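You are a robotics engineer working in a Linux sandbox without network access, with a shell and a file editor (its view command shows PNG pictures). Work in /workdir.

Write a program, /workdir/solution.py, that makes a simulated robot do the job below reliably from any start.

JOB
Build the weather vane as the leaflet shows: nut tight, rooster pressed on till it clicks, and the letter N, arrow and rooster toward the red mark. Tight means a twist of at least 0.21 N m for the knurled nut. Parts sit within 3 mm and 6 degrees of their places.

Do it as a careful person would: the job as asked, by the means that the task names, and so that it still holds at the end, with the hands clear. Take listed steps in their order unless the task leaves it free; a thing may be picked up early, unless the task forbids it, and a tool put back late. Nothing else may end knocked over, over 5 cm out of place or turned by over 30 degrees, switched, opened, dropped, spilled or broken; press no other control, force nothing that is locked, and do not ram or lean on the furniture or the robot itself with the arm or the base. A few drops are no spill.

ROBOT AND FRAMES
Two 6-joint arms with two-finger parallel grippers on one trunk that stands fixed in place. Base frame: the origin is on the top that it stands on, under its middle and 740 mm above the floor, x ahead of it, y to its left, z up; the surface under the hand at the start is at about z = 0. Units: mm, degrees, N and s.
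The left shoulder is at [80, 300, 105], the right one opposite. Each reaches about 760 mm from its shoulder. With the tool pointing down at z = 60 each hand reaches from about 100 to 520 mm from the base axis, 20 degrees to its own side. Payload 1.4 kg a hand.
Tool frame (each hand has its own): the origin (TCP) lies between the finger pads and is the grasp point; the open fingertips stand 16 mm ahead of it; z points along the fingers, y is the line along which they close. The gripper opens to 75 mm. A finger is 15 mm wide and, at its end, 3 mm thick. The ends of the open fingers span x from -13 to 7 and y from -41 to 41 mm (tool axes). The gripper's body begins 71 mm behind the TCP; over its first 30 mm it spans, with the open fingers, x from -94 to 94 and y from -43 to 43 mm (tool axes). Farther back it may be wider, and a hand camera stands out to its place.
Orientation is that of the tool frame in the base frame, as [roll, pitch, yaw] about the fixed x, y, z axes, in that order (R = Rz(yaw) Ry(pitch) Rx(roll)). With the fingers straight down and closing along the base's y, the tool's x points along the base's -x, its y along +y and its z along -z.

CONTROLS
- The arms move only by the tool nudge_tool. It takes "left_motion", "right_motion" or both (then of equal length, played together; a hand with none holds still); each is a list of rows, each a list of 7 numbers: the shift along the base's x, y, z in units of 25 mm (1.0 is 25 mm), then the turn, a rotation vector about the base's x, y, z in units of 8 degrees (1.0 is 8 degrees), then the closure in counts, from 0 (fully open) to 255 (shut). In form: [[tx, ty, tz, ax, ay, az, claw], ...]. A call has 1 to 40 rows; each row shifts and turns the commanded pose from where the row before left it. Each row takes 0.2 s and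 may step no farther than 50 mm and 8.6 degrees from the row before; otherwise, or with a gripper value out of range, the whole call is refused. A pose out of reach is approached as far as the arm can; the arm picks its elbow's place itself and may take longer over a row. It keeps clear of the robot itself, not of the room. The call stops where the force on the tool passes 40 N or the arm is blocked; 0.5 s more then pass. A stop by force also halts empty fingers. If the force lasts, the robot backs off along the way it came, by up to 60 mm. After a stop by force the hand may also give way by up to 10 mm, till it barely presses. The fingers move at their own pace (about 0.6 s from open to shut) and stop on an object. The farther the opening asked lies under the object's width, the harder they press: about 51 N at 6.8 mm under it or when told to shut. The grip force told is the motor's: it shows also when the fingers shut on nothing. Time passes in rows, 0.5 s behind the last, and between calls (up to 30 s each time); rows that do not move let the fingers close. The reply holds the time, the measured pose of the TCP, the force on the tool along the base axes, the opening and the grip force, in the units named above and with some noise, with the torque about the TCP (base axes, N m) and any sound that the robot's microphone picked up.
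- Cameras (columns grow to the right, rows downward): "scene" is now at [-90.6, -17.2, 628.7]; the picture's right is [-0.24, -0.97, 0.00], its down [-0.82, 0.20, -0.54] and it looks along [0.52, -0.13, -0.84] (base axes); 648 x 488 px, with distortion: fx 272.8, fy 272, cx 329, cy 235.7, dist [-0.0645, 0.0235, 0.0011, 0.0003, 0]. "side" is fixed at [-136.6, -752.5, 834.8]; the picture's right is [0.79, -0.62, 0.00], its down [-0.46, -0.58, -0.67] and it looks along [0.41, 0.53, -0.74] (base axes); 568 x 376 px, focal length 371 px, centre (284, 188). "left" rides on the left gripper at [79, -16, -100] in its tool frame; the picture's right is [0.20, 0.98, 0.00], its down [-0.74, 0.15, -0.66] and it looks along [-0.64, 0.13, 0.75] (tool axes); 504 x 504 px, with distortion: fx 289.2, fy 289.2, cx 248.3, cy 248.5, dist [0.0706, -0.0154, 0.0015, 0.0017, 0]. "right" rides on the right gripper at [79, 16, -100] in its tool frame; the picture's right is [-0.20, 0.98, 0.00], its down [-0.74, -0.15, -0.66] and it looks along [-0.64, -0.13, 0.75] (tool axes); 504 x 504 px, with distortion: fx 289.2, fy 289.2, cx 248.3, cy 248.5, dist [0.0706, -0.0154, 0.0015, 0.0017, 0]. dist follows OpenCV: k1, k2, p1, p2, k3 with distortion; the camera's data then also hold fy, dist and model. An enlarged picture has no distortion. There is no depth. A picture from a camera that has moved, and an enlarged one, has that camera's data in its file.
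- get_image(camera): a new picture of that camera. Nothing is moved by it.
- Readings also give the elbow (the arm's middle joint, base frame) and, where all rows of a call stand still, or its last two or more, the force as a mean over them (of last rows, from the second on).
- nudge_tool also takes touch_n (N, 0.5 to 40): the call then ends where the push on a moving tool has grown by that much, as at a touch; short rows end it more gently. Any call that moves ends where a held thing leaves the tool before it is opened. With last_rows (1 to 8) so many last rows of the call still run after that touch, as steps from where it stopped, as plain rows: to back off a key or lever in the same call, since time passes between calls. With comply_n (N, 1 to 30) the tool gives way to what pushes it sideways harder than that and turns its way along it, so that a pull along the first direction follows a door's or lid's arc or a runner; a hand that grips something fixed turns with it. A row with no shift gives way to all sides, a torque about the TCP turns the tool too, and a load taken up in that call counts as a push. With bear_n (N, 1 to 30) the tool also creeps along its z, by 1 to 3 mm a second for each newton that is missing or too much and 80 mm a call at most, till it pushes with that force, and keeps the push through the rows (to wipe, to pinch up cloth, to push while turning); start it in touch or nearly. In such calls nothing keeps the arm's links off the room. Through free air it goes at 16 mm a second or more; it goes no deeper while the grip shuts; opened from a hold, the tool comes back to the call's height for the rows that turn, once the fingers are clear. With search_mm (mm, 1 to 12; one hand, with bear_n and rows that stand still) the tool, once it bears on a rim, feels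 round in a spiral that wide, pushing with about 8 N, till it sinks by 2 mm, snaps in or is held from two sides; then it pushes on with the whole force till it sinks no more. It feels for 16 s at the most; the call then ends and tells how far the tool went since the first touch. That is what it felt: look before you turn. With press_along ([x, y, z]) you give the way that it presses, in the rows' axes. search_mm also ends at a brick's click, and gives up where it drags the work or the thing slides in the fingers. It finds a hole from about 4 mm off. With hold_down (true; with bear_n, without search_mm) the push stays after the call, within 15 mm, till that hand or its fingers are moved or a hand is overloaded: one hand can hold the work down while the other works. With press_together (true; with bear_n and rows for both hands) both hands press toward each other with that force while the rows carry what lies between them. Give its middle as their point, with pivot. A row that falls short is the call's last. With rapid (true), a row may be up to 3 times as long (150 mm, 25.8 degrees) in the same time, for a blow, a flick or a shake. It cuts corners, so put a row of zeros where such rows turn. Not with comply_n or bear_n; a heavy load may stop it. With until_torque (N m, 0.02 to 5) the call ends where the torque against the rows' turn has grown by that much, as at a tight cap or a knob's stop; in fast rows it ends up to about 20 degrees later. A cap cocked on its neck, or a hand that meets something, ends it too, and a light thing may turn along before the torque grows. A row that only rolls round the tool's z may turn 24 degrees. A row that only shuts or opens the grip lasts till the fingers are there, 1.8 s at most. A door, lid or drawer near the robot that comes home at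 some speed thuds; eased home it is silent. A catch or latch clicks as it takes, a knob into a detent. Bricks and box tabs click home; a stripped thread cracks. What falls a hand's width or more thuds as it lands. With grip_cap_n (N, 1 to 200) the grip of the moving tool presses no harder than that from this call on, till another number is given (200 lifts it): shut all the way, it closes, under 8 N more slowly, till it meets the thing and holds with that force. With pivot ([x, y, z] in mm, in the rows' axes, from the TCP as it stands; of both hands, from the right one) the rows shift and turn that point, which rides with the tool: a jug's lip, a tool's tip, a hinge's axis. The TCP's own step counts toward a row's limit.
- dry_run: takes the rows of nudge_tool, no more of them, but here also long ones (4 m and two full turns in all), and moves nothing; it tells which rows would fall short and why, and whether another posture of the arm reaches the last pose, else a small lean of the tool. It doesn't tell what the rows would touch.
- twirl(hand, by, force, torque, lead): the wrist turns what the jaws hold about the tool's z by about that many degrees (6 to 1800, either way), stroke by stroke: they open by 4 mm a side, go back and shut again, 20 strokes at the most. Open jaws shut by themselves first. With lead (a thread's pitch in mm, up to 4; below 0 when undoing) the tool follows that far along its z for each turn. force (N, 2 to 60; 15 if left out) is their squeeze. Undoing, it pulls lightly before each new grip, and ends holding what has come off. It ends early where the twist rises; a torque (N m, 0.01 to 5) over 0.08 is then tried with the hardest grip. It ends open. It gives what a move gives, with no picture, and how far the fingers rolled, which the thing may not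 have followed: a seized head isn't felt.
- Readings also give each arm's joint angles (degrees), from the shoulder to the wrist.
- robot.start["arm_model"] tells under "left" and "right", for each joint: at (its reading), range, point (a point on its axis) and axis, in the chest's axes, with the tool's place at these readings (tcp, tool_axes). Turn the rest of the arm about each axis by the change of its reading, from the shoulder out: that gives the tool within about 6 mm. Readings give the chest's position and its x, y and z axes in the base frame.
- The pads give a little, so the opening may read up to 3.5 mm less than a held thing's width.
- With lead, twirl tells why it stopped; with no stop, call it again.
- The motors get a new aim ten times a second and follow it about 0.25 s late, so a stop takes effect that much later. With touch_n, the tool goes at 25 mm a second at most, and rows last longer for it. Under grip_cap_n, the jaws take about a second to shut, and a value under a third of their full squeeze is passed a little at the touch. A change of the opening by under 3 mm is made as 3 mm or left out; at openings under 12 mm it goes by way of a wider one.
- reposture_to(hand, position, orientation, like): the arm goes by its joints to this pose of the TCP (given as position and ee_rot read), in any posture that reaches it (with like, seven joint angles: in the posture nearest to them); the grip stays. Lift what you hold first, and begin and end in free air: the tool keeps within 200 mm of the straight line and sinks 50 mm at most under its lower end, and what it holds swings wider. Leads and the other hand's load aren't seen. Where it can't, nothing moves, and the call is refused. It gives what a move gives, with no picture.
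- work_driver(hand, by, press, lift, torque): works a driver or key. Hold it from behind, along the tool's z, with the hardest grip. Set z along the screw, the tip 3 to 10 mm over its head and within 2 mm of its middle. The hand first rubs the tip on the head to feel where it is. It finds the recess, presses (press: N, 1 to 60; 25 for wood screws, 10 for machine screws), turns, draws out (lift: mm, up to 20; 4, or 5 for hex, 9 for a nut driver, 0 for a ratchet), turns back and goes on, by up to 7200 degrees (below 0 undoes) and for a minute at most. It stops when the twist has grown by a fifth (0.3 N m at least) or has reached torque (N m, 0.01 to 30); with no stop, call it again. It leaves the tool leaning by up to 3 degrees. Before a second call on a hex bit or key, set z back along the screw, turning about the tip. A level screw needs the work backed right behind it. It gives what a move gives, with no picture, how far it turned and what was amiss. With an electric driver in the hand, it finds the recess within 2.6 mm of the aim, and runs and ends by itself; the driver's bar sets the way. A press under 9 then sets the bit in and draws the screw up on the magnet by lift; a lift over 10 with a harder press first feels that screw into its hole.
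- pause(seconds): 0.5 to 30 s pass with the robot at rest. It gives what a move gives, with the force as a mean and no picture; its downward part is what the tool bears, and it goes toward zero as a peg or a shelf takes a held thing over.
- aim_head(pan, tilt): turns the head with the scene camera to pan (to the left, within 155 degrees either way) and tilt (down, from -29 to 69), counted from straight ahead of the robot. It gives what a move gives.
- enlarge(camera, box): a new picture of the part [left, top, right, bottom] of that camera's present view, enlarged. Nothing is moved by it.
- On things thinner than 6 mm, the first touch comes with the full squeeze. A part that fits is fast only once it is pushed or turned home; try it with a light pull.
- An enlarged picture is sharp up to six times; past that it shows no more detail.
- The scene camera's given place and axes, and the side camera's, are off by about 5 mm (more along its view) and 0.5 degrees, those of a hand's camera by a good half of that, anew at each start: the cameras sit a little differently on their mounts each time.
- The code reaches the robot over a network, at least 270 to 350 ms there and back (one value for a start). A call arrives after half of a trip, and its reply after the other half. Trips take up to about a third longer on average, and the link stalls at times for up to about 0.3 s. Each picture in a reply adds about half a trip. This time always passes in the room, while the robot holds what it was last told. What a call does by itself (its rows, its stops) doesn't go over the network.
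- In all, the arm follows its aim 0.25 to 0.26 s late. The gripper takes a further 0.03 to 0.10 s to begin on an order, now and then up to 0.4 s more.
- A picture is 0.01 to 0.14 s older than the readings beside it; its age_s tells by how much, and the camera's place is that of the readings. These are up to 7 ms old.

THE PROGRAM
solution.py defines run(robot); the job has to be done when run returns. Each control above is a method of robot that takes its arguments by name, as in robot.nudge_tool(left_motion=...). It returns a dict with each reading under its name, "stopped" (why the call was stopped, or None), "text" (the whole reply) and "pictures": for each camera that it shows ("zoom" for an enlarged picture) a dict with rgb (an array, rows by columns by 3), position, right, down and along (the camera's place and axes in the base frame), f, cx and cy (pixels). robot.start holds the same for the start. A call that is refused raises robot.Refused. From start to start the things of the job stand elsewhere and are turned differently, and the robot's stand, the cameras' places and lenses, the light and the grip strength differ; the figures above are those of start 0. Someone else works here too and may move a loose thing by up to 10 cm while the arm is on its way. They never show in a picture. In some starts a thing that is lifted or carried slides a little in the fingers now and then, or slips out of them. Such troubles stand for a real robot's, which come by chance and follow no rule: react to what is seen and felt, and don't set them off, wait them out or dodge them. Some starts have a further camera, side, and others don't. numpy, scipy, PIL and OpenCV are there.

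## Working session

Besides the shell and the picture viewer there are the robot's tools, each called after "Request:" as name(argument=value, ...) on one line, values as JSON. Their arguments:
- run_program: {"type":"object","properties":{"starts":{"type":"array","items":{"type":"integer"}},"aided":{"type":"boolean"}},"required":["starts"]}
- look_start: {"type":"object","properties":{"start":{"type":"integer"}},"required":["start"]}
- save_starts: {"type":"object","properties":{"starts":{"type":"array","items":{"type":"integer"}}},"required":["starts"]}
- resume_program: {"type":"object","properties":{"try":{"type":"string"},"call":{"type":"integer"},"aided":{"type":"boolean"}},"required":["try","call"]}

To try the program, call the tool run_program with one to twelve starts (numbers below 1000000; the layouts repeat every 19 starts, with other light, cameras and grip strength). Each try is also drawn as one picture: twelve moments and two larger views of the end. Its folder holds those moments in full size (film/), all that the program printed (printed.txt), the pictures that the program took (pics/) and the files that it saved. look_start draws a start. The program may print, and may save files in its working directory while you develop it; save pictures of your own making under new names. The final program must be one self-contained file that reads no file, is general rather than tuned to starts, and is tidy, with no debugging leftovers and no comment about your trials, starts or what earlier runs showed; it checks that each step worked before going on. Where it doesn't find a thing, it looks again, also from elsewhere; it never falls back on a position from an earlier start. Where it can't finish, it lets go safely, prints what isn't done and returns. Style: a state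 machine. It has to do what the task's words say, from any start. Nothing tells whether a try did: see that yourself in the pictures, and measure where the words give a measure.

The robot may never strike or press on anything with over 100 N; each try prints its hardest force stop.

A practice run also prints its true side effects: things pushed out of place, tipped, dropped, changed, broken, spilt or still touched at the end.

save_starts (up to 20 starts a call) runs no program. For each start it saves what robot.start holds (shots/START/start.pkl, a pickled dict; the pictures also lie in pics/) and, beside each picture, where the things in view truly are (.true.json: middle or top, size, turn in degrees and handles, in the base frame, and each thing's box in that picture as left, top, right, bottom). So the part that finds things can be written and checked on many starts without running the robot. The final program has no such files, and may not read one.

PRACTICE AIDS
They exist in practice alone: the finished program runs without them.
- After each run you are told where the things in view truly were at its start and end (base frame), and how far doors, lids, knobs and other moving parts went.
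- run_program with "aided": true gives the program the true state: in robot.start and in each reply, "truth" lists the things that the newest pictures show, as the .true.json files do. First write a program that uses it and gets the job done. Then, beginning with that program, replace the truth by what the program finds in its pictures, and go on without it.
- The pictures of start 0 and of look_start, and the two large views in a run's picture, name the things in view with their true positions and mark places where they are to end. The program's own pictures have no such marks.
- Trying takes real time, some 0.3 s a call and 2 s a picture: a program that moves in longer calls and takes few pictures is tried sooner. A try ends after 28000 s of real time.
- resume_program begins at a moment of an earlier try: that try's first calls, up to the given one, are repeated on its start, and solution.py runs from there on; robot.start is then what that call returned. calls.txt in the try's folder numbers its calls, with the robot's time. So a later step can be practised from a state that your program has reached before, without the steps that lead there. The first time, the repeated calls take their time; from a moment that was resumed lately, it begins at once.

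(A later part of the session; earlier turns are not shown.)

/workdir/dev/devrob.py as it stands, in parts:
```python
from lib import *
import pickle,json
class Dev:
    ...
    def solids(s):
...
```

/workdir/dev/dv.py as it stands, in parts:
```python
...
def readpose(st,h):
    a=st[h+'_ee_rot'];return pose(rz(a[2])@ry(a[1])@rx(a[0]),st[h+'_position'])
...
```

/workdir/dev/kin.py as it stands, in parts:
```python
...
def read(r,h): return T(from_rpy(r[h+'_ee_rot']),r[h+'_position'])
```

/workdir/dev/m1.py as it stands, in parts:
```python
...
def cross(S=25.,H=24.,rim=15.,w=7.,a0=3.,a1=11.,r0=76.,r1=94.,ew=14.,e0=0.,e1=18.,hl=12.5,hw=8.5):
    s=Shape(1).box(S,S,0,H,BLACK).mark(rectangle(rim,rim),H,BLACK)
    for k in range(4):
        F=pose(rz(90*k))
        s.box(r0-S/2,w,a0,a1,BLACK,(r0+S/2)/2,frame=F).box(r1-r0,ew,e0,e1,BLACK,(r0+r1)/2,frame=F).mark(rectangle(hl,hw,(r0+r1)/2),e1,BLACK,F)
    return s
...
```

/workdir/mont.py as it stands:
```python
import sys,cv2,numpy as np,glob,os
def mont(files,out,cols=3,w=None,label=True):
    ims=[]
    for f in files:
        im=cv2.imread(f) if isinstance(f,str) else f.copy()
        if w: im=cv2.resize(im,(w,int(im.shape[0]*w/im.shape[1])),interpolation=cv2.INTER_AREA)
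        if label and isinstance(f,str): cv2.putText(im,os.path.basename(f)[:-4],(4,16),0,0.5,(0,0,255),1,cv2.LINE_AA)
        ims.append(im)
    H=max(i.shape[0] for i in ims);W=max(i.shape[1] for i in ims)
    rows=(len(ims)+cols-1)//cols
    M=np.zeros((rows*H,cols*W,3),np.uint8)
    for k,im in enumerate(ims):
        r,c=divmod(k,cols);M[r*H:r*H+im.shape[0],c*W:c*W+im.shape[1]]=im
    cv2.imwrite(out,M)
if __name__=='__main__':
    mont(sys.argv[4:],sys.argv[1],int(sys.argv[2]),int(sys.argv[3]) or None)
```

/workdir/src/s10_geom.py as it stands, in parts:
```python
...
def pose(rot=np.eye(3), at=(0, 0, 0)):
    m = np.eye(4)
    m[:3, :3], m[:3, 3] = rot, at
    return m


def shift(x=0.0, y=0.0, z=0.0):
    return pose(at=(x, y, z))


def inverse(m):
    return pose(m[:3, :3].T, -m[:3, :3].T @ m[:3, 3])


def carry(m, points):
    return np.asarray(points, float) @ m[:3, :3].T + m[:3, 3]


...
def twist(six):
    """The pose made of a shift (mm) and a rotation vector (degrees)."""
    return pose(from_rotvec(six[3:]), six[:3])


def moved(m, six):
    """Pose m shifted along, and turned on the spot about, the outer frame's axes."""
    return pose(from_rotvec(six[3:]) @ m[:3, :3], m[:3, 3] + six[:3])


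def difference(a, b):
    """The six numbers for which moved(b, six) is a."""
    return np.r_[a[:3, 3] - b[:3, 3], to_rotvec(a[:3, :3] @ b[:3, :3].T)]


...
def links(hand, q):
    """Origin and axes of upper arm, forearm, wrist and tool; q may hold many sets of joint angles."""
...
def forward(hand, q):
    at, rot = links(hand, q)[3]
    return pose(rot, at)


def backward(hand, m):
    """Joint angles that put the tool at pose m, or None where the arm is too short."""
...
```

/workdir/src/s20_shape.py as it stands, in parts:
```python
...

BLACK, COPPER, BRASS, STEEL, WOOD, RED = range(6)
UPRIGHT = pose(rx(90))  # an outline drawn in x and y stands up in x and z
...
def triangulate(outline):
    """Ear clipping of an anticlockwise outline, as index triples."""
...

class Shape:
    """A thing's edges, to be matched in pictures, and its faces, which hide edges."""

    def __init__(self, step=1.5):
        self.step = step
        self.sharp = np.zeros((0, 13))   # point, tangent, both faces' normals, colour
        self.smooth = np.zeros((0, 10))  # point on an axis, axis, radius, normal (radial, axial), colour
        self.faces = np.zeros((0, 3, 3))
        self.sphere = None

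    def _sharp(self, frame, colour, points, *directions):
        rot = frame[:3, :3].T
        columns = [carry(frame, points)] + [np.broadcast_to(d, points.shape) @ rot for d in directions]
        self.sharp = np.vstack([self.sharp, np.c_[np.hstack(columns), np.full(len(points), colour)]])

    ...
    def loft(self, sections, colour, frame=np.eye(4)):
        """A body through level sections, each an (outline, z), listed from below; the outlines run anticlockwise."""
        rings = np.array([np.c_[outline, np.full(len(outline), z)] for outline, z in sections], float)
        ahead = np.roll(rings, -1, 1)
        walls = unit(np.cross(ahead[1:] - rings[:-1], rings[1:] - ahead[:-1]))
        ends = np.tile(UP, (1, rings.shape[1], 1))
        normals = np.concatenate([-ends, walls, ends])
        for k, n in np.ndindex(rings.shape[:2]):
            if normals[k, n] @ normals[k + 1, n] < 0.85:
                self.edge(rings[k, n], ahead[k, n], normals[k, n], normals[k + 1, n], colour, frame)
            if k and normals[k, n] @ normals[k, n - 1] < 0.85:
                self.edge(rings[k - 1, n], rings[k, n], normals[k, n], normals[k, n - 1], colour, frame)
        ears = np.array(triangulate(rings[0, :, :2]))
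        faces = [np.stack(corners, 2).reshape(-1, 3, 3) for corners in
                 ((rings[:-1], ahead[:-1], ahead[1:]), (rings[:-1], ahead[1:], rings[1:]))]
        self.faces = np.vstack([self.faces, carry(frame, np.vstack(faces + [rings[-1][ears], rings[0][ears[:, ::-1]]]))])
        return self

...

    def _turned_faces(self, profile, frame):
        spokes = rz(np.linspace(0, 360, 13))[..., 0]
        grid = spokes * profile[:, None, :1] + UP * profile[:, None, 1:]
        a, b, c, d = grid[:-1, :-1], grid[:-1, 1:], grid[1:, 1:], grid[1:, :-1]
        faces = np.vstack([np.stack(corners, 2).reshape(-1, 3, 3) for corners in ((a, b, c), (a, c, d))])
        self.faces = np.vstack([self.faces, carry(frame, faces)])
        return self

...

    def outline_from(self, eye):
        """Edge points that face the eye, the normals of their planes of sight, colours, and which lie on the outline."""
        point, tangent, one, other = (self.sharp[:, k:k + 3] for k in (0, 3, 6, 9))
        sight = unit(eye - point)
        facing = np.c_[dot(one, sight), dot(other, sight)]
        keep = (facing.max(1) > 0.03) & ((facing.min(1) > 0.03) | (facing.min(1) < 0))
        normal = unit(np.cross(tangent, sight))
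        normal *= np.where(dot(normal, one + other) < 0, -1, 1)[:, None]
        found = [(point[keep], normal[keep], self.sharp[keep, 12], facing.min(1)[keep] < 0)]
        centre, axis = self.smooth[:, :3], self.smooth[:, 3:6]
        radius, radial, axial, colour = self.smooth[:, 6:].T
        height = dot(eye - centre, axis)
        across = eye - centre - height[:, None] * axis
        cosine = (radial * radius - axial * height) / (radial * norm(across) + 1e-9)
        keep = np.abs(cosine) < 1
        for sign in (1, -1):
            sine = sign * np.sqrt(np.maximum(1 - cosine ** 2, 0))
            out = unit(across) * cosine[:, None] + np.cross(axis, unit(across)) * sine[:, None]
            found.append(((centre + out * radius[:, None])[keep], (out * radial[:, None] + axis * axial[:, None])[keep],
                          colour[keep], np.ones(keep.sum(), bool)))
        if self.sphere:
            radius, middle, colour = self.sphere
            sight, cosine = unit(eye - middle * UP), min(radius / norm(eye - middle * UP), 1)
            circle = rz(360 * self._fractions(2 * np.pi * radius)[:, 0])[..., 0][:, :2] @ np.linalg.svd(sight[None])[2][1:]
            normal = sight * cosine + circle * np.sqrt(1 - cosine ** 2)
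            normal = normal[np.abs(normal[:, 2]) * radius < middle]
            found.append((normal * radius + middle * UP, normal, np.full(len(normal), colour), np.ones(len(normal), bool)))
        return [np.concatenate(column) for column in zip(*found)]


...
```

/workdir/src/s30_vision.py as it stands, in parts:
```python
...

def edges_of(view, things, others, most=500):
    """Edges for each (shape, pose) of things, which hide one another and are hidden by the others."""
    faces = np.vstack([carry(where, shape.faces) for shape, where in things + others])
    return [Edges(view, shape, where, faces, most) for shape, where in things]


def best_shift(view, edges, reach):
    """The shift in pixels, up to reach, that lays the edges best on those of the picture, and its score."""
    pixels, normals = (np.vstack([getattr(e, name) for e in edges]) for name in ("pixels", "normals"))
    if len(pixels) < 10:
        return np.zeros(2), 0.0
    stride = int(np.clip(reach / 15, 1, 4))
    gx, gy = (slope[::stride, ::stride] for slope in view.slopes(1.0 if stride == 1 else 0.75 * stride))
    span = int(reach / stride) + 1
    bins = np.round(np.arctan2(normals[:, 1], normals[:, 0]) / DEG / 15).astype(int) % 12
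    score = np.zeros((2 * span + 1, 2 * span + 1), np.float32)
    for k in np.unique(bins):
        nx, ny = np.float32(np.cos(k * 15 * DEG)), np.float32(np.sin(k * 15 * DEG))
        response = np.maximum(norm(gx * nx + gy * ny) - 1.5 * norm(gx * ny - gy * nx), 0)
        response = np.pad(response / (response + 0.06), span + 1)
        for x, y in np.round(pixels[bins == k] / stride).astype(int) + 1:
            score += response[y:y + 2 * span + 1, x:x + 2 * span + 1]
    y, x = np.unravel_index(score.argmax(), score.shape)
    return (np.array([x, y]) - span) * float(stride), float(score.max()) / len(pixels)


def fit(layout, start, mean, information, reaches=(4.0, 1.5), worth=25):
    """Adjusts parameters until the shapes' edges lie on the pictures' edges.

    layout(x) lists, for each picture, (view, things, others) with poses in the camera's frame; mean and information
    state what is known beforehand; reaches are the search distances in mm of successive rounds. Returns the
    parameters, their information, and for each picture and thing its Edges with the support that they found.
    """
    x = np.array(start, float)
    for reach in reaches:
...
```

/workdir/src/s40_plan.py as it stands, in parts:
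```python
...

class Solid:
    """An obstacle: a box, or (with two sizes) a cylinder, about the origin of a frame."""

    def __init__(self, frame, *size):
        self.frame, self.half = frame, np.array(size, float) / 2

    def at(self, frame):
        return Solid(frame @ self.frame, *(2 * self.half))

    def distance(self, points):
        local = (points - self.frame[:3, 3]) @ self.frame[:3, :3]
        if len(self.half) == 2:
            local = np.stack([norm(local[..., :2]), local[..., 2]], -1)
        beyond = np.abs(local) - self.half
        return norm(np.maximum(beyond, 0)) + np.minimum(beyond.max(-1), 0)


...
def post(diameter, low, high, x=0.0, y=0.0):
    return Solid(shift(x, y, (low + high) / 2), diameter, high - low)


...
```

View /workdir/v/a.png

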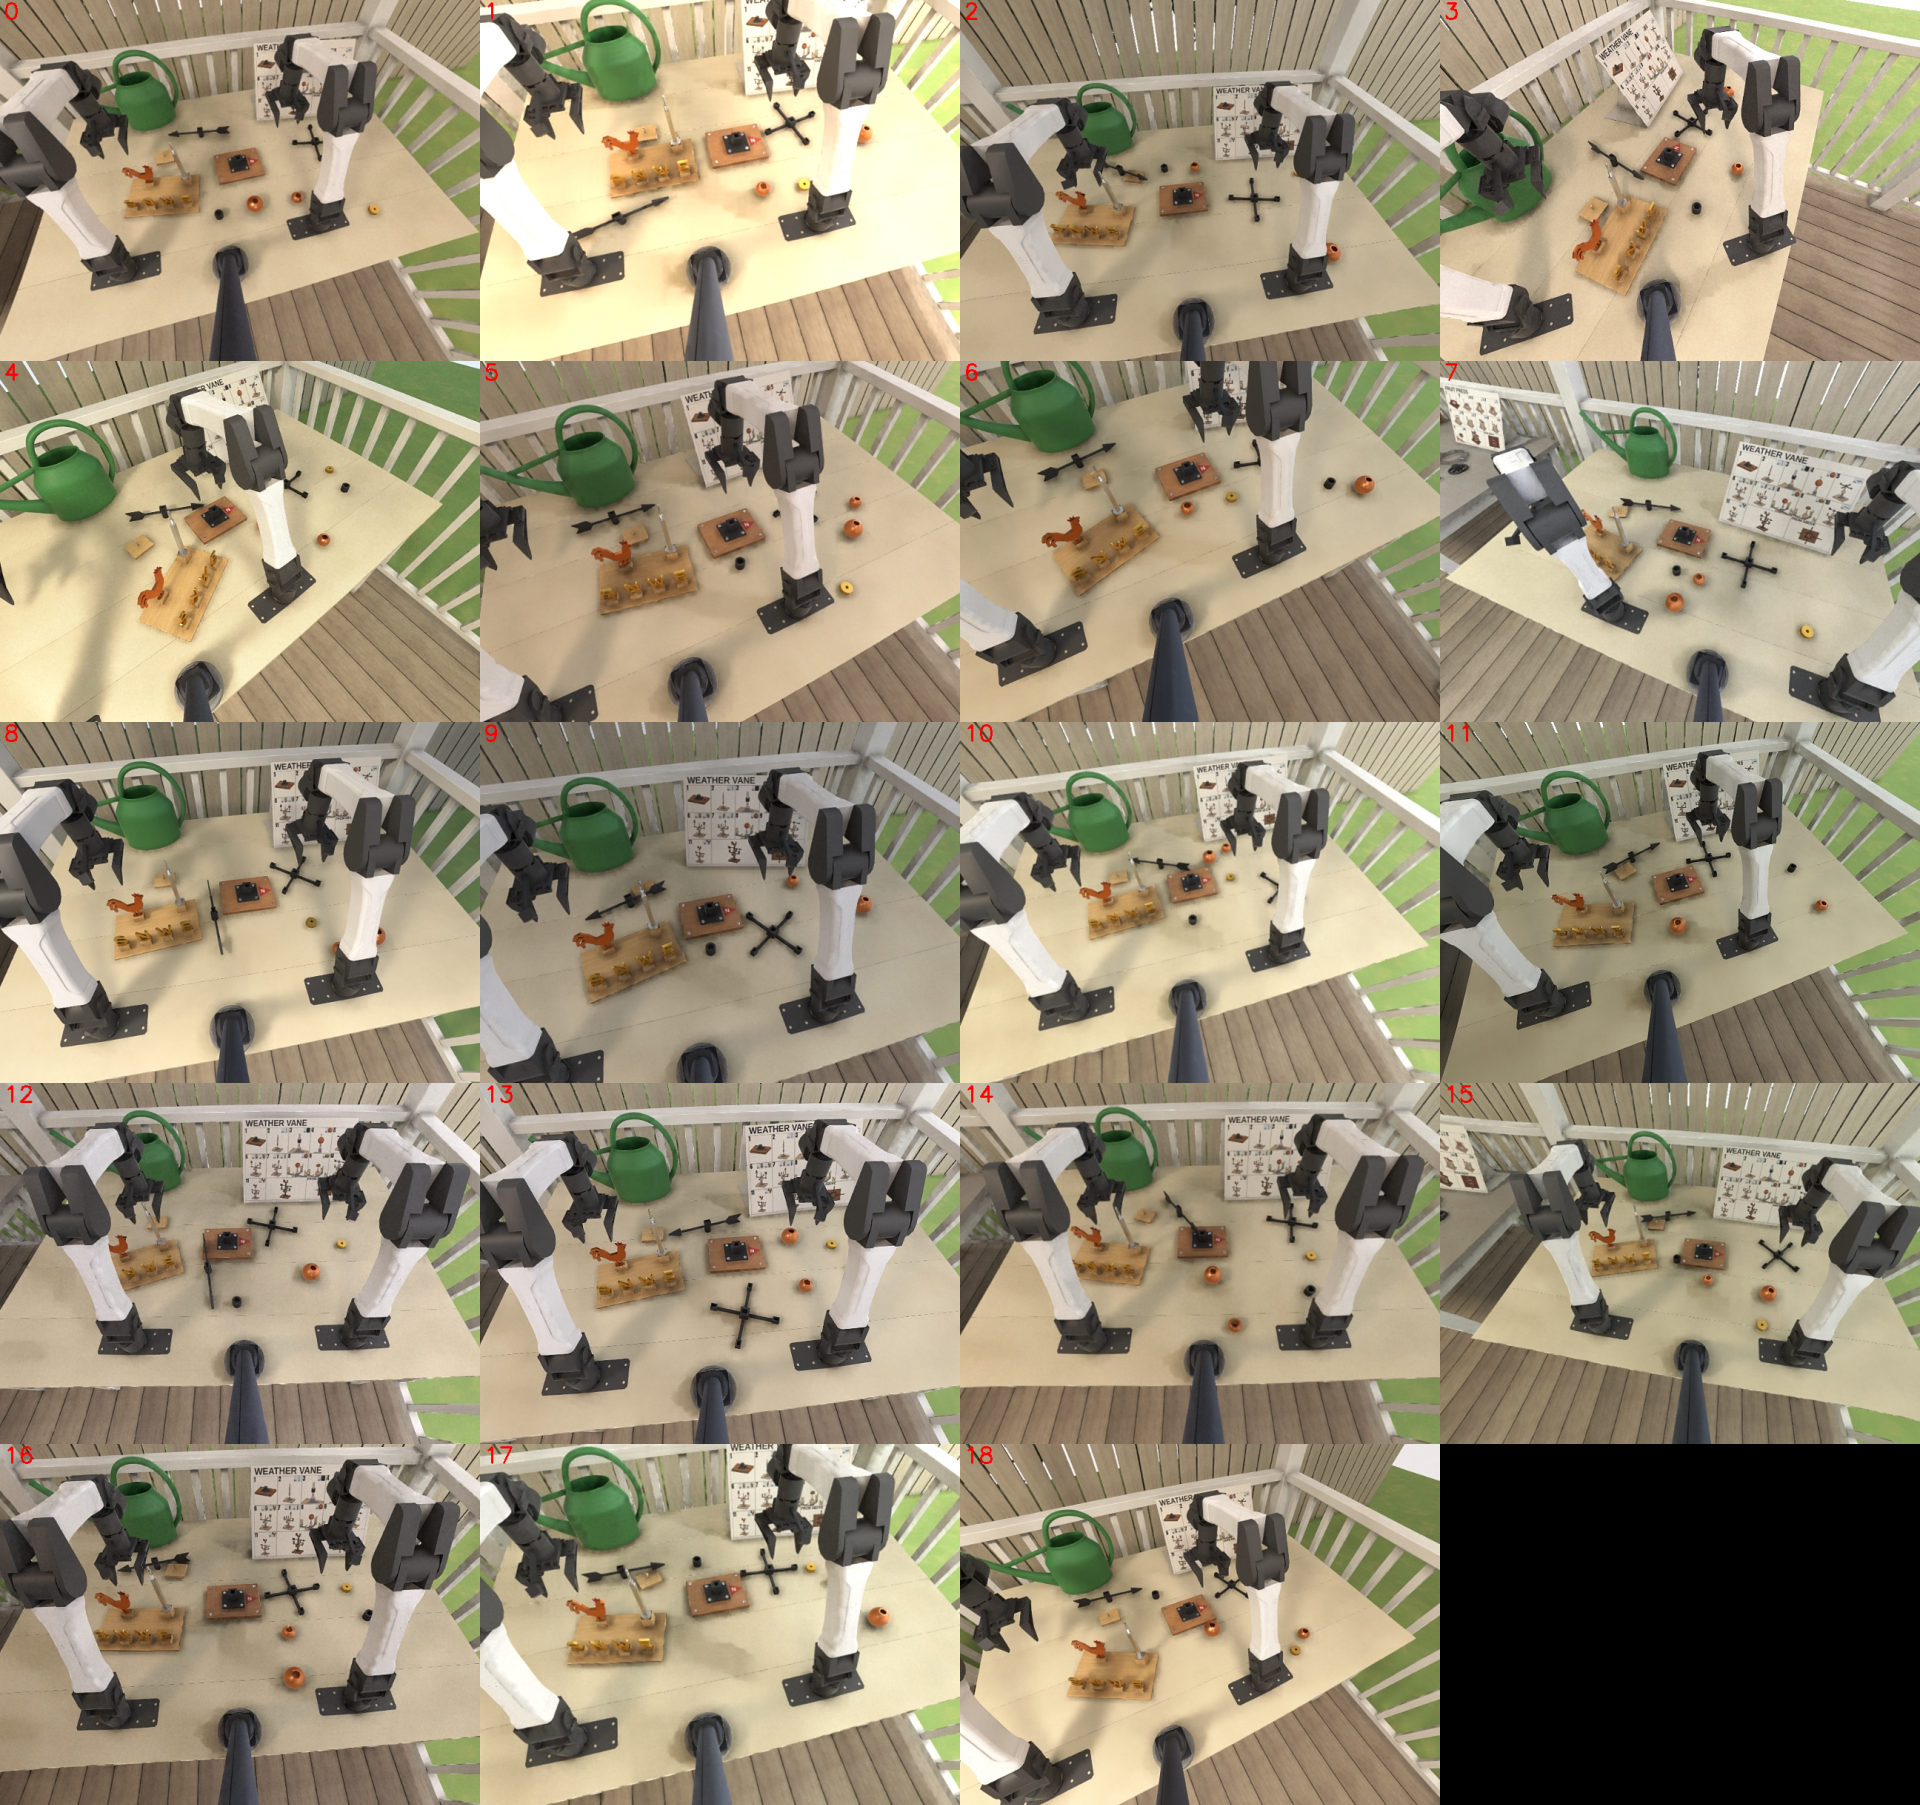

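```bash
cd /workdir && python3 - <<'E'
import pickle,numpy as np
for s in range(19):
    st=pickle.load(open(f'shots/{s}/start.pkl','rb'))
    if s in(0,1,3,4,7,12): print(s,st['left_position'],st['left_ee_rot'],st['left_joint angles'],st['right_position'])
np.set_printoptions(precision=6)
print(st['pictures']['left']['right'],st['pictures']['left']['position'],list(st))
p,obs=pickle.load(open('/tmp/baseobs.pkl','rb'));print({k:round(v,2) for k,v in p.items()})
E
cd dev && python3 t3.py 2>&1 | cut -c1-260 | grep -v " w rms\| jB \| jwg "
```

```text
0 [398.5, 297.9, 134.0] [-179.8, 0.0, -179.8] [0.2, 25.1, 0.0, 71.8, 83.1, 89.8, 0.4] [396.9, -298.1, 130.9]
1 [397.4, 297.6, 131.5] [-179.8, -0.1, -179.9] [0.3, 24.9, 0.0, 72.7, 82.6, 89.8, 0.4] [398.2, -298.2, 130.7]
3 [298.2, 242.6, 148.5] [-180.0, -0.4, 179.8] [11.4, 4.0, 0.0, 95.2, 81.2, 89.9, 11.2] [399.4, -297.5, 130.6]
4 [399.8, 297.5, 107.8] [-179.8, 0.4, -179.9] [0.3, 24.6, 0.0, 78.4, 76.6, 89.8, 0.4] [398.1, -297.8, 130.8]
7 [158.2, 539.5, 131.9] [179.6, -0.3, -179.8] [-59.0, 1.2, 0.0, 101.9, 76.7, 90.4, -58.8] [398.7, -297.9, 130.9]
12 [398.7, 298.3, 130.2] [-179.8, 0.1, -179.7] [0.1, 24.9, 0.0, 72.9, 82.0, 89.8, 0.4] [397.5, -298.0, 129.9]
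[-0.2047  0.9789 -0.0047] [320.  281.4 231.9] ['stopped', 'text', 't', 'left_position', 'left_ee_rot', 'left_contact_force', 'left_torque', 'left_finger_gap', 'left_finger_force', 'left_joint angles', 'left_elbow', 'right_position', 'right_ee_rot', 'right_contact_force', 'right_torque', 'right_finger_gap', 'right_finger_force', 'right_joint angles', 'right_elbow', 'chest position', 'chest axes', 'head pan, tilt', 'pictures', 'arm_model']
{'L': 169.19, 'W': 129.38, 'H': 14.0, 'P': 69.51, 'PH': 18.95, 'S': 25.62, 'SH': 54.97, 'hole': 13.0, 'sx': 72.5, 'sy': 52.27, 'sr': 4.16, 'px': 26.22, 'pr': 4.46, 't0': 41.06, 't1': 81.82, 'tw': 20.24, 'sh': 15.35, 'ph': 20.21}
005_start10 right j rms [0.97 1.03 1.08 0.34 0.31 0.2 ]
005_start10 right jw rms [0.94 1.01 1.07 0.34 0.31 0.2 ] sc 0.7 m [-1.03  2.09 -7.81  0.26  0.07  0.03] j [ 0.22 -0.51  0.48 -0.53 -1.34  2.53] w [ 0.98  1.22 -1.79 -0.18 -0.1   0.32]
005_start10 right jwb rms [0.86 0.93 1.08 0.34 0.31 0.2 ] [-0.06  0.02  0.03  0.   -0.07 -0.06]
005_start10 right jwBgb rms [0.83 0.92 1.09 0.33 0.29 0.2 ]
005_start10 left j rms [1.24 1.   1.13 0.24 0.35 0.29]
005_start10 left jw rms [1.25 1.01 1.1  0.22 0.34 0.27] sc 0.19 m [-0.8   1.56  5.45 -0.02  0.13  0.09] j [0.04 0.61 0.33 0.13 0.79 1.11] w [ 1.67 -0.62  0.46  0.58 -0.98 -0.31]
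005_start10 left jwb rms [1.3  0.92 1.06 0.21 0.33 0.24] [-0.01 -0.05 -0.01 -0.   -0.09 -0.06]
005_start10 left jwBgb rms [1.27 0.92 1.05 0.22 0.31 0.24]
005_start15 right j rms [1.11 1.45 1.85 0.57 0.36 0.25]
005_start15 right jw rms [0.85 1.29 1.95 0.49 0.36 0.21] sc 0.55 m [-2.32  1.53 -1.44 -0.01 -0.48 -0.23] j [-1.55  0.08 -0.4   0.98  3.15  0.38] w [ 3.    1.58 -5.09 -0.85 -1.04  1.09]
005_start15 right jwb rms [0.77 1.29 1.97 0.49 0.37 0.19] [ 0.01 -0.01  0.04  0.01  0.01 -0.09]
005_start15 right jwBgb rms [0.71 1.27 2.03 0.47 0.36 0.19]
005_start15 left j rms [1.34 0.97 1.3  0.25 0.36 0.33]
005_start15 left jw rms [1.29 0.83 1.33 0.23 0.32 0.27] sc -0.11 m [ 0.06 -0.46 -1.96 -0.36  0.09  0.06] j [ 0.45  0.33 -0.   -0.07  0.08  0.58] w [ 2.29  0.3  -2.32  0.54 -1.09 -0.58]
005_start15 left jwb rms [1.12 0.84 1.29 0.22 0.31 0.24] [-0.1   0.02  0.04 -0.   -0.07 -0.  ]
005_start15 left jwBgb rms [1.11 0.83 1.14 0.21 0.32 0.25]
```

```bash
cd /workdir/dev && cat > t6.py <<'E'
from dv import *
from scipy.optimize import least_squares
p,obs=pickle.load(open('/tmp/baseobs.pkl','rb'))
def chain(h,q):
    return [shift(*SHOULDER[h])@pose(rz(q[0])),shift(20)@pose(ry(q[1])),shift(*UPPER_ARM)@pose(ry(q[2])),shift(*FOREARM)@pose(ry(q[3]-180)),shift(*WRIST)@pose(rx(q[4])),pose(rz(q[5])),pose(FINGERS_DOWN)@shift(*HAND)]
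def grav(h,q):
    (s,u),(e,f),(j,w),(t,R)=links(h,q);ax=u[:,1]
    c=[(s+e)/2,(e+j)/2,j+w@WRIST,t+R@[-40,0,-100]];m=[1.2,1.0,.5,.8]
    tq=lambda p,a,k:sum(mm*9.81e-3*np.cross(cc-p,-UP)@a for cc,mm in zip(c[k:],m[k:]))
    return np.array([0,tq(s,ax,0),tq(e,ax,1),tq(j,ax,2),tq(c[2],w[:,0],3),tq(c[2],-R[:,2],3)])
def model(h,q,x,mode):
    q=q+x[10:16]
    if 'g' in mode: q=q+x[16:22]*grav(h,q)
    if 's' in mode: q=q+x[64:70]*np.sin(q*DEG)+x[70:76]*np.cos(q*DEG)
    if 'S' in mode: q=q+x[64:70]*np.sin(2*q*DEG)+x[70:76]*np.cos(2*q*DEG)
    M=np.eye(4)
    for k,A in enumerate(chain(h,q)):
        d=x[22+6*k:28+6*k]*([('t' in mode or k==0)]*3+[('r' in mode or k==0)]*3)
        M=M@pose(at=A[:3,3])@twist(d)@pose(A[:3,:3])
    return M
for run in ('005_start10','005_start15'):
  for h in HANDS:
    O=[o for o in obs if o[1]==run and o[2]==h]
    B=O[0][4];Q=[];WW=[]
    for W,_,_,st,_,f,G in O:
        Hr=readpose(st,h);mount=inverse(Hr)@G;Q.append(backward(h,Hr));WW.append(W)
    def res(x,mode):
        Bx=moved(B,np.r_[x[0],x[1],0,0,0,x[2]]);r=[]
        for q,W in zip(Q,WW):
            W=W.copy();W[:3,3]*=1+x[3]*0.01
            r.append(difference(model(h,q,x,mode)@mount@twist(x[4:10])@W,Bx)*[1,1,1,3,3,3]*2)
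        return np.r_[np.ravel(r),x[:3]/[5,5,.5],x[3]/.5,x[4:10]/[3,3,3,.4,.4,.4],x[10:16]/2,x[16:22]/[1,.3,.3,1,1,1],x[22:64]/np.tile([2,2,2,.7,.7,.7],7),x[64:]/.7]
    for mode in ('','g','s','S','t','r','gtrs'):
        s=least_squares(res,np.zeros(76),args=(mode,),max_nfev=4);r=s.fun[:6*len(Q)].reshape(-1,6)/[1,1,1,3,3,3]/2
        print(run,h,mode,'rms',r.std(0),'sc',round(s.x[3],2),*([s.x[16:22]] if mode=='g' else []),*([s.x[64:]] if mode=='s' else []))
E
time python3 t6.py
```

```text
005_start10 right  rms [0.97 1.24 1.1  0.34 0.32 0.2 ] sc -0.27
005_start10 right g rms [0.95 1.06 0.99 0.34 0.3  0.2 ] sc 0.0 [0.   0.05 0.25 0.1  1.98 0.01]
005_start10 right s rms [0.93 0.94 1.02 0.34 0.31 0.2 ] sc -0.05 [ 0.07  0.03 -0.11 -0.09 -1.23  0.07  0.68 -0.08  0.14  0.47  0.2  -0.2 ]
005_start10 right S rms [0.94 0.9  1.   0.33 0.31 0.19] sc -0.01
005_start10 right t rms [0.93 1.09 0.95 0.33 0.32 0.2 ] sc 0.31
005_start10 right r rms [0.96 1.16 1.06 0.33 0.31 0.2 ] sc -0.22
005_start10 right gtrs rms [0.84 0.81 0.89 0.33 0.3  0.19] sc 0.18
005_start10 left  rms [1.22 1.01 1.04 0.25 0.34 0.28] sc 0.49
005_start10 left g rms [1.22 1.   1.03 0.26 0.34 0.28] sc 0.48 [-0.   -0.03  0.11 -0.16 -0.14 -0.  ]
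005_start10 left s rms [1.16 0.95 1.05 0.25 0.33 0.28] sc 0.57 [ 0.41  0.05 -0.22  0.59 -0.5   0.12 -0.63  0.48 -0.34  0.11 -0.21  0.04]
005_start10 left S rms [1.1  0.91 1.1  0.25 0.33 0.27] sc 0.58
005_start10 left t rms [1.23 0.99 0.93 0.24 0.33 0.27] sc 0.66
005_start10 left r rms [1.11 0.92 1.07 0.2  0.32 0.28] sc 0.25
005_start10 left gtrs rms [1.06 0.88 0.96 0.19 0.31 0.27] sc 0.22
005_start15 right  rms [1.11 1.21 1.91 0.49 0.35 0.22] sc 1.06
005_start15 right g rms [1.1  1.21 1.87 0.48 0.34 0.21] sc 1.13 [ 0.    0.04 -0.02  0.25  1.22 -0.  ]
005_start15 right s rms [1.05 1.15 1.87 0.47 0.34 0.2 ] sc 0.76 [-0.69  0.27  0.42  0.17 -0.54 -0.   -0.34  0.4   0.   -0.12  0.28  0.11]
005_start15 right S rms [1.03 1.16 1.86 0.47 0.34 0.2 ] sc 0.8
005_start15 right t rms [1.03 1.2  1.91 0.49 0.35 0.22] sc 1.35
005_start15 right r rms [0.85 1.15 1.87 0.49 0.35 0.2 ] sc 1.11
005_start15 right gtrs rms [0.79 1.06 1.75 0.45 0.3  0.18] sc 0.69
005_start15 left  rms [1.27 0.85 1.16 0.22 0.34 0.28] sc 0.17
005_start15 left g rms [1.26 0.88 1.14 0.22 0.33 0.28] sc 0.21 [-0.    0.   -0.07  0.11 -0.75 -0.01]
005_start15 left s rms [1.24 0.87 1.13 0.22 0.34 0.27] sc -0.03 [-0.16 -0.03 -0.11  0.1   0.32  0.06 -0.09  0.41  0.15  0.11  0.24 -0.05]
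005_start15 left S rms [1.24 0.87 1.13 0.22 0.34 0.27] sc -0.09
005_start15 left t rms [1.24 0.84 1.13 0.22 0.33 0.27] sc 0.11
005_start15 left r rms [1.24 0.84 1.19 0.21 0.33 0.26] sc 0.19
005_start15 left gtrs rms [1.2  0.82 1.14 0.2  0.31 0.25] sc -0.16
real	1m23.717s
user	1m28.672s
sys	0m0.120s
```

```bash
cd /workdir/dev && cat > t7.py <<'E'
exec(open('t6.py').read().split("for run in")[0])
for run,h in (('005_start10','left'),('005_start15','left'),('005_start10','right')):
    O=[o for o in obs if o[1]==run and o[2]==h]
    B=O[0][4];Q=[];WW=[]
    for W,_,_,st,_,f,G in O:
        Hr=readpose(st,h);mount=inverse(Hr)@G;Q.append(backward(h,Hr));WW.append(W)
    Q=np.array(Q);DQ=np.diff(Q,axis=0,prepend=Q[:1]);G=np.array([grav(h,q) for q in Q])
    def one(x,q,W):
        W=W.copy();W[:3,3]*=1+x[3]*0.01
        return difference(moved(forward(h,q+x[10:16]),x[16:22])@mount@twist(x[4:10])@W,moved(B,np.r_[x[0],x[1],0,0,0,x[2]]))
    def res(x,mode):
        r=[one(x,q+x[22:28]*np.tanh(g/0.03)*('g' in mode)+x[28:34]*np.sign(d)*('b' in mode),W)*[2,2,2,6,6,6] for q,W,g,d in zip(Q,WW,G,DQ)]
        return np.r_[np.ravel(r),x[:3]/[5,5,.5],x[3]/.5,x[4:10]/[5,5,5,.4,.4,.4],x[10:16]/2,x[16:22]/[3,3,3,1,1,1],x[22:]/.5]
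    for mode in ('gb','g',''):
        s=least_squares(res,np.zeros(34),args=(mode,),max_nfev=4);r=s.fun[:6*len(Q)].reshape(-1,6)/[2,2,2,6,6,6];print(run,h,mode,r.std(0),s.x[22:])
    if run=='005_start10' and h=='left':
      for q,W,g,d,rr,o in zip(Q,WW,G,DQ,r,O):
        J=np.array([(one(s.x,q+e*.01,W)-rr)/.01 for e in np.eye(6)]).T
        print(-np.linalg.solve(J,rr),np.sign(d).astype(int),g[3:],'cam',W[:3,:3]@B[:3,:3].T@rr[:3],round(o[5],2))
E
time python3 t7.py
```

```text
005_start10 left gb [1.22 0.96 1.05 0.2  0.34 0.26] [-0.    0.24  0.03  0.03  0.11 -0.03 -0.02 -0.05 -0.   -0.01 -0.06 -0.07]
005_start10 left g [1.23 1.01 1.09 0.21 0.34 0.27] [ 0.    0.17  0.07  0.02  0.13 -0.03  0.    0.    0.    0.    0.    0.  ]
005_start10 left  [1.21 1.03 1.1  0.22 0.35 0.27] [0. 0. 0. 0. 0. 0. 0. 0. 0. 0. 0. 0.]
[ 0.46 -0.31  0.42 -0.24 -0.44 -0.44] [0 0 0 0 0 0] [ 0.79 -0.    0.  ] cam [-1.06 -0.1   0.23] 0.57
[ 0.22 -0.18  0.12  0.11 -0.39 -0.11] [-1  1 -1 -1  1  1] [ 0.79 -0.03  0.  ] cam [-0.08  0.51  1.17] 0.54
[ 0.26  0.35 -0.84  0.85 -0.59 -0.27] [ 1 -1  1 -1  1  1] [ 0.78 -0.06  0.  ] cam [0.65 0.37 1.52] 0.55
[ 0.02  0.24 -0.25  0.03 -0.35 -0.17] [-1  1 -1 -1  1  1] [ 0.81 -0.08 -0.  ] cam [ 1.58  0.77 -0.4 ] 0.56
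[-0.27  0.52 -0.52  0.    0.64  0.61] [ 1  1 -1  1 -1 -1] [ 0.81 -0.04 -0.  ] cam [ 0.88  0.48 -1.96] 0.56
[-0.17 -0.18  0.33 -0.12  0.21  0.02] [ 1 -1 -1  1 -1 -1] [0.76 0.   0.  ] cam [0.27 0.64 0.86] 0.56
[ 0.34  0.1   0.57 -1.11 -0.44 -0.63] [-1  1 -1  1  1  1] [ 0.71  0.   -0.  ] cam [-1.19  0.99 -4.23] 0.61
[-0.36 -0.44  0.77 -0.46  0.48  0.15] [ 1  1 -1  1 -1 -1] [0.67 0.05 0.  ] cam [1.15 0.55 0.66] 0.7
[-0.22 -0.35  0.45 -0.14  0.47  0.3 ] [-1  1 -1  1  1  1] [ 0.58  0.01 -0.  ] cam [-0.17 -0.29  1.19] 0.57
[-0.32 -0.06  0.03  0.12  0.64  0.34] [ 1  1 -1  1 -1 -1] [ 0.52  0.03 -0.  ] cam [0.24 0.06 0.96] 0.7
[-0.29 -1.16  3.03 -2.54  0.59 -0.03] [-1 -1  1 -1  1  1] [ 0.65 -0.03  0.  ] cam [-0.51  2.17 -3.84] 0.62
[ 0.07 -0.21  0.21 -0.08 -0.06  0.03] [ 1  1  1 -1  1  1] [ 0.61 -0.07 -0.  ] cam [-0.39 -0.62  0.35] 0.55
[ 0.04  0.11 -0.15  0.09 -0.25 -0.04] [-1 -1  1 -1  1  1] [ 0.78 -0.1  -0.  ] cam [0.85 0.71 0.1 ] 0.52
[ 0.11  0.16 -0.57  0.54 -0.61 -0.3 ] [ 1  1 -1  1  1  1] [ 0.74 -0.13 -0.  ] cam [1.49 0.11 1.27] 0.55
[ 0.39  0.39 -1.    0.93 -0.65 -0.23] [-1 -1  1  1  1  1] [ 0.73 -0.15  0.  ] cam [-0.68  0.03  0.5 ] 0.52
[-0.81 -1.01  1.13 -0.1   1.29  1.03] [ 1 -1  1  1 -1  1] [ 0.63 -0.14  0.  ] cam [-2.36 -1.84  2.65] 0.53
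[ 0.21  0.16 -0.51  0.23 -0.38 -0.27] [-1  1 -1  1 -1 -1] [ 0.63 -0.14 -0.  ] cam [ 1.1  -0.88 -0.19] 0.54
[ 0.19 -0.35  0.39 -0.35 -0.42 -0.34] [ 1  1 -1  1  1  1] [ 0.54 -0.15  0.  ] cam [ 0.74 -0.31  0.4 ] 0.57
[-0.01  0.27 -0.15  0.04  0.03 -0.03] [-1 -1 -1  1 -1 -1] [ 0.64 -0.11 -0.  ] cam [-0.13  1.06 -0.58] 0.6
[ 0.18 -0.54  0.75 -0.46 -0.14 -0.1 ] [ 1  1 -1  1 -1  1] [ 0.57 -0.1   0.  ] cam [-0.67 -1.01 -0.16] 0.61
[ 0.52  0.26 -0.72  0.32 -0.64 -0.41] [ 1  1 -1  1  1  1] [ 0.37 -0.11 -0.  ] cam [ 0.11 -1.28 -0.53] 0.62
[ 0.04 -1.03  1.83 -1.11 -0.   -0.27] [ 1  1 -1  1  1  1] [ 0.26 -0.11  0.  ] cam [-0.48 -0.54  0.1 ] 0.61
[ 0.11  1.67 -2.99  1.97 -0.26  0.17] [-1 -1  1 -1  1  1] [ 0.47 -0.23  0.  ] cam [0.16 0.51 0.72] 0.54
[ 0.18  0.19 -0.51  0.37  0.01 -0.02] [-1 -1  1  1  1  1] [ 0.36 -0.25 -0.  ] cam [-1.03 -1.29 -1.12] 0.49
[ 0.16  1.45 -2.39  1.56 -0.11  0.22] [ 1 -1  1 -1  1 -1] [ 0.4  -0.26  0.  ] cam [ 0.41 -0.3  -0.7 ] 0.47
[-0.01 -0.09  0.11 -0.14  0.27  0.2 ] [ 1  1  1 -1 -1 -1] [ 0.82 -0.02 -0.  ] cam [-0.83 -0.59 -0.56] 0.62
005_start15 left gb [1.08 0.86 1.26 0.22 0.31 0.23] [ 0.    0.02  0.01  0.1  -0.08 -0.01 -0.12 -0.02  0.02  0.01 -0.07 -0.02]
005_start15 left g [1.25 0.84 1.31 0.22 0.32 0.27] [-0.    0.02 -0.    0.08 -0.   -0.05  0.    0.    0.    0.    0.    0.  ]
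005_start15 left  [1.26 0.84 1.31 0.22 0.33 0.27] [0. 0. 0. 0. 0. 0. 0. 0. 0. 0. 0. 0.]
005_start10 right gb [0.8  0.88 1.08 0.33 0.3  0.21] [ 0.   -0.1   0.09  0.09  0.24  0.02 -0.07  0.02  0.02 -0.01 -0.06 -0.06]
005_start10 right g [0.84 0.97 1.08 0.33 0.3  0.2 ] [ 0.   -0.11  0.11  0.09  0.27  0.03  0.    0.    0.    0.    0.    0.  ]
005_start10 right  [0.96 1.2  1.1  0.34 0.32 0.2 ] [0. 0. 0. 0. 0. 0. 0. 0. 0. 0. 0. 0.]
real	0m5.724s
user	0m5.755s
sys	0m0.085s
```

```bash
cd /workdir && python3 - <<'E'
s=open('src/s30_vision.py').read()
a=s.index("def edges_of(");b=s.index("def best_shift(");c=s.index("def fit(")
old=s[a:]
open('dev/oldfit.py','w').write("from lib import *\n"+old.replace("def best_shift","def best_shift_old"))
p=open('src/s40_plan.py').read()
a=p.index("class Solid:");b=p.index("STAND =")
solid=p[a:b]
open('src/s40_plan.py','w').write(p[:a]+p[b:])
s=open('src/s20_shape.py').read()
s=s.replace("BLACK, COPPER, BRASS, STEEL, WOOD, RED = range(6)","BLACK, COPPER, BRASS, STEEL, WOOD, RED, GREEN = range(7)")
s=s.replace("class Shape:\n",solid+"class Shape:\n")
s=s.replace('''to be matched in pictures, and its faces, which hide edges."""''','''to be matched in pictures, its faces, which hide edges, and solids that enclose it."""''')
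s=s.replace("        self.sphere = None\n","        self.sphere = None\n        self.solids = []\n")
s=s.replace("        ears = np.array(triangulate(rings[0, :, :2]))\n","        low, high = rings.min((0, 1)), rings.max((0, 1))\n        self.solids.append(Solid(frame @ shift(*(low + high) / 2), *(high - low)))\n        ears = np.array(triangulate(rings[0, :, :2]))\n")
s=s.replace("    def _turned_faces(self, profile, frame):\n","    def _turned_faces(self, profile, frame):\n        self.solids.append(post(2 * profile[:, 0].max(), profile[0, 1], profile[-1, 1]).at(frame))\n")
s=s.replace('''    def outline_from(self, eye):''','''    def add(self, other, frame):
        self._sharp(frame, other.sharp[:, 12], *(other.sharp[:, k:k + 3] for k in (0, 3, 6, 9)))
        smooth = np.c_[carry(frame, other.smooth[:, :3]), other.smooth[:, 3:6] @ frame[:3, :3].T, other.smooth[:, 6:]]
        self.smooth = np.vstack([self.smooth, smooth])
        self.faces = np.vstack([self.faces, carry(frame, other.faces)])
        self.solids += [solid.at(frame) for solid in other.solids]
        return self

    def hull(self, spacing=6):
        """Sparse points that span the shape."""
        points = self.sharp[:, :3]
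        if self.sphere:
            points = np.vstack([points, self.faces.reshape(-1, 3)])
        points = np.vstack([points, self.smooth[:, :3]])
        return points[np.unique(np.round(points / spacing), axis=0, return_index=True)[1]]

    def outline_from(self, eye):''')
open('src/s20_shape.py','w').write(s)
E
python3 - <<'E'
px=lambda l:[(round((a-541)*.1293-.15,1),round((833-b)*.1293-.1,1)) for a,b in l]
print(px([(500,653),(620,654),(737,578),(784,463),(779,440),(800,300),(802,220),(872,207),(797,167),(770,135),(705,142),(622,395),(465,413),(388,230),(280,104),(160,124),(83,229),(98,258),(130,263),(195,180),(250,170),(283,213),(267,231),(230,210),(210,210),(116,300),(89,408),(113,430),(147,425),(180,320),(219,283),(262,312),(262,335),(235,327),(218,335),(153,425),(152,526),(182,539),(212,526),(213,445),(243,403),(283,414),(360,516),(388,582)]))
print(px([(500,653),(488,710),(503,798),(533,795),(519,708),(531,653)]))
print(px([(688,162),(663,86),(712,124),(725,58),(758,130),(803,78),(795,165)]))
E
```

```text
[(-5.5, 23.2), (10.1, 23.0), (25.2, 32.9), (31.3, 47.7), (30.6, 50.7), (33.3, 68.8), (33.6, 79.2), (42.6, 80.8), (33.0, 86.0), (29.5, 90.2), (21.1, 89.2), (10.3, 56.5), (-10.0, 54.2), (-19.9, 77.9), (-33.9, 94.2), (-49.4, 91.6), (-59.4, 78.0), (-57.4, 74.2), (-53.3, 73.6), (-44.9, 84.3), (-37.8, 85.6), (-33.5, 80.1), (-35.6, 77.7), (-40.4, 80.5), (-42.9, 80.5), (-55.1, 68.8), (-58.6, 54.9), (-55.5, 52.0), (-51.1, 52.7), (-46.8, 66.2), (-41.8, 71.0), (-36.2, 67.3), (-36.2, 64.3), (-39.7, 65.3), (-41.9, 64.3), (-50.3, 52.7), (-50.4, 39.6), (-46.6, 37.9), (-42.7, 39.6), (-42.6, 50.1), (-38.7, 55.5), (-33.5, 54.1), (-23.6, 40.9), (-19.9, 32.4)]
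[(-5.5, 23.2), (-7.0, 15.8), (-5.1, 4.4), (-1.2, 4.8), (-3.0, 16.1), (-1.4, 23.2)]
[(18.9, 86.7), (15.6, 96.5), (22.0, 91.6), (23.6, 100.1), (27.9, 90.8), (33.7, 97.5), (32.7, 86.3)]
```

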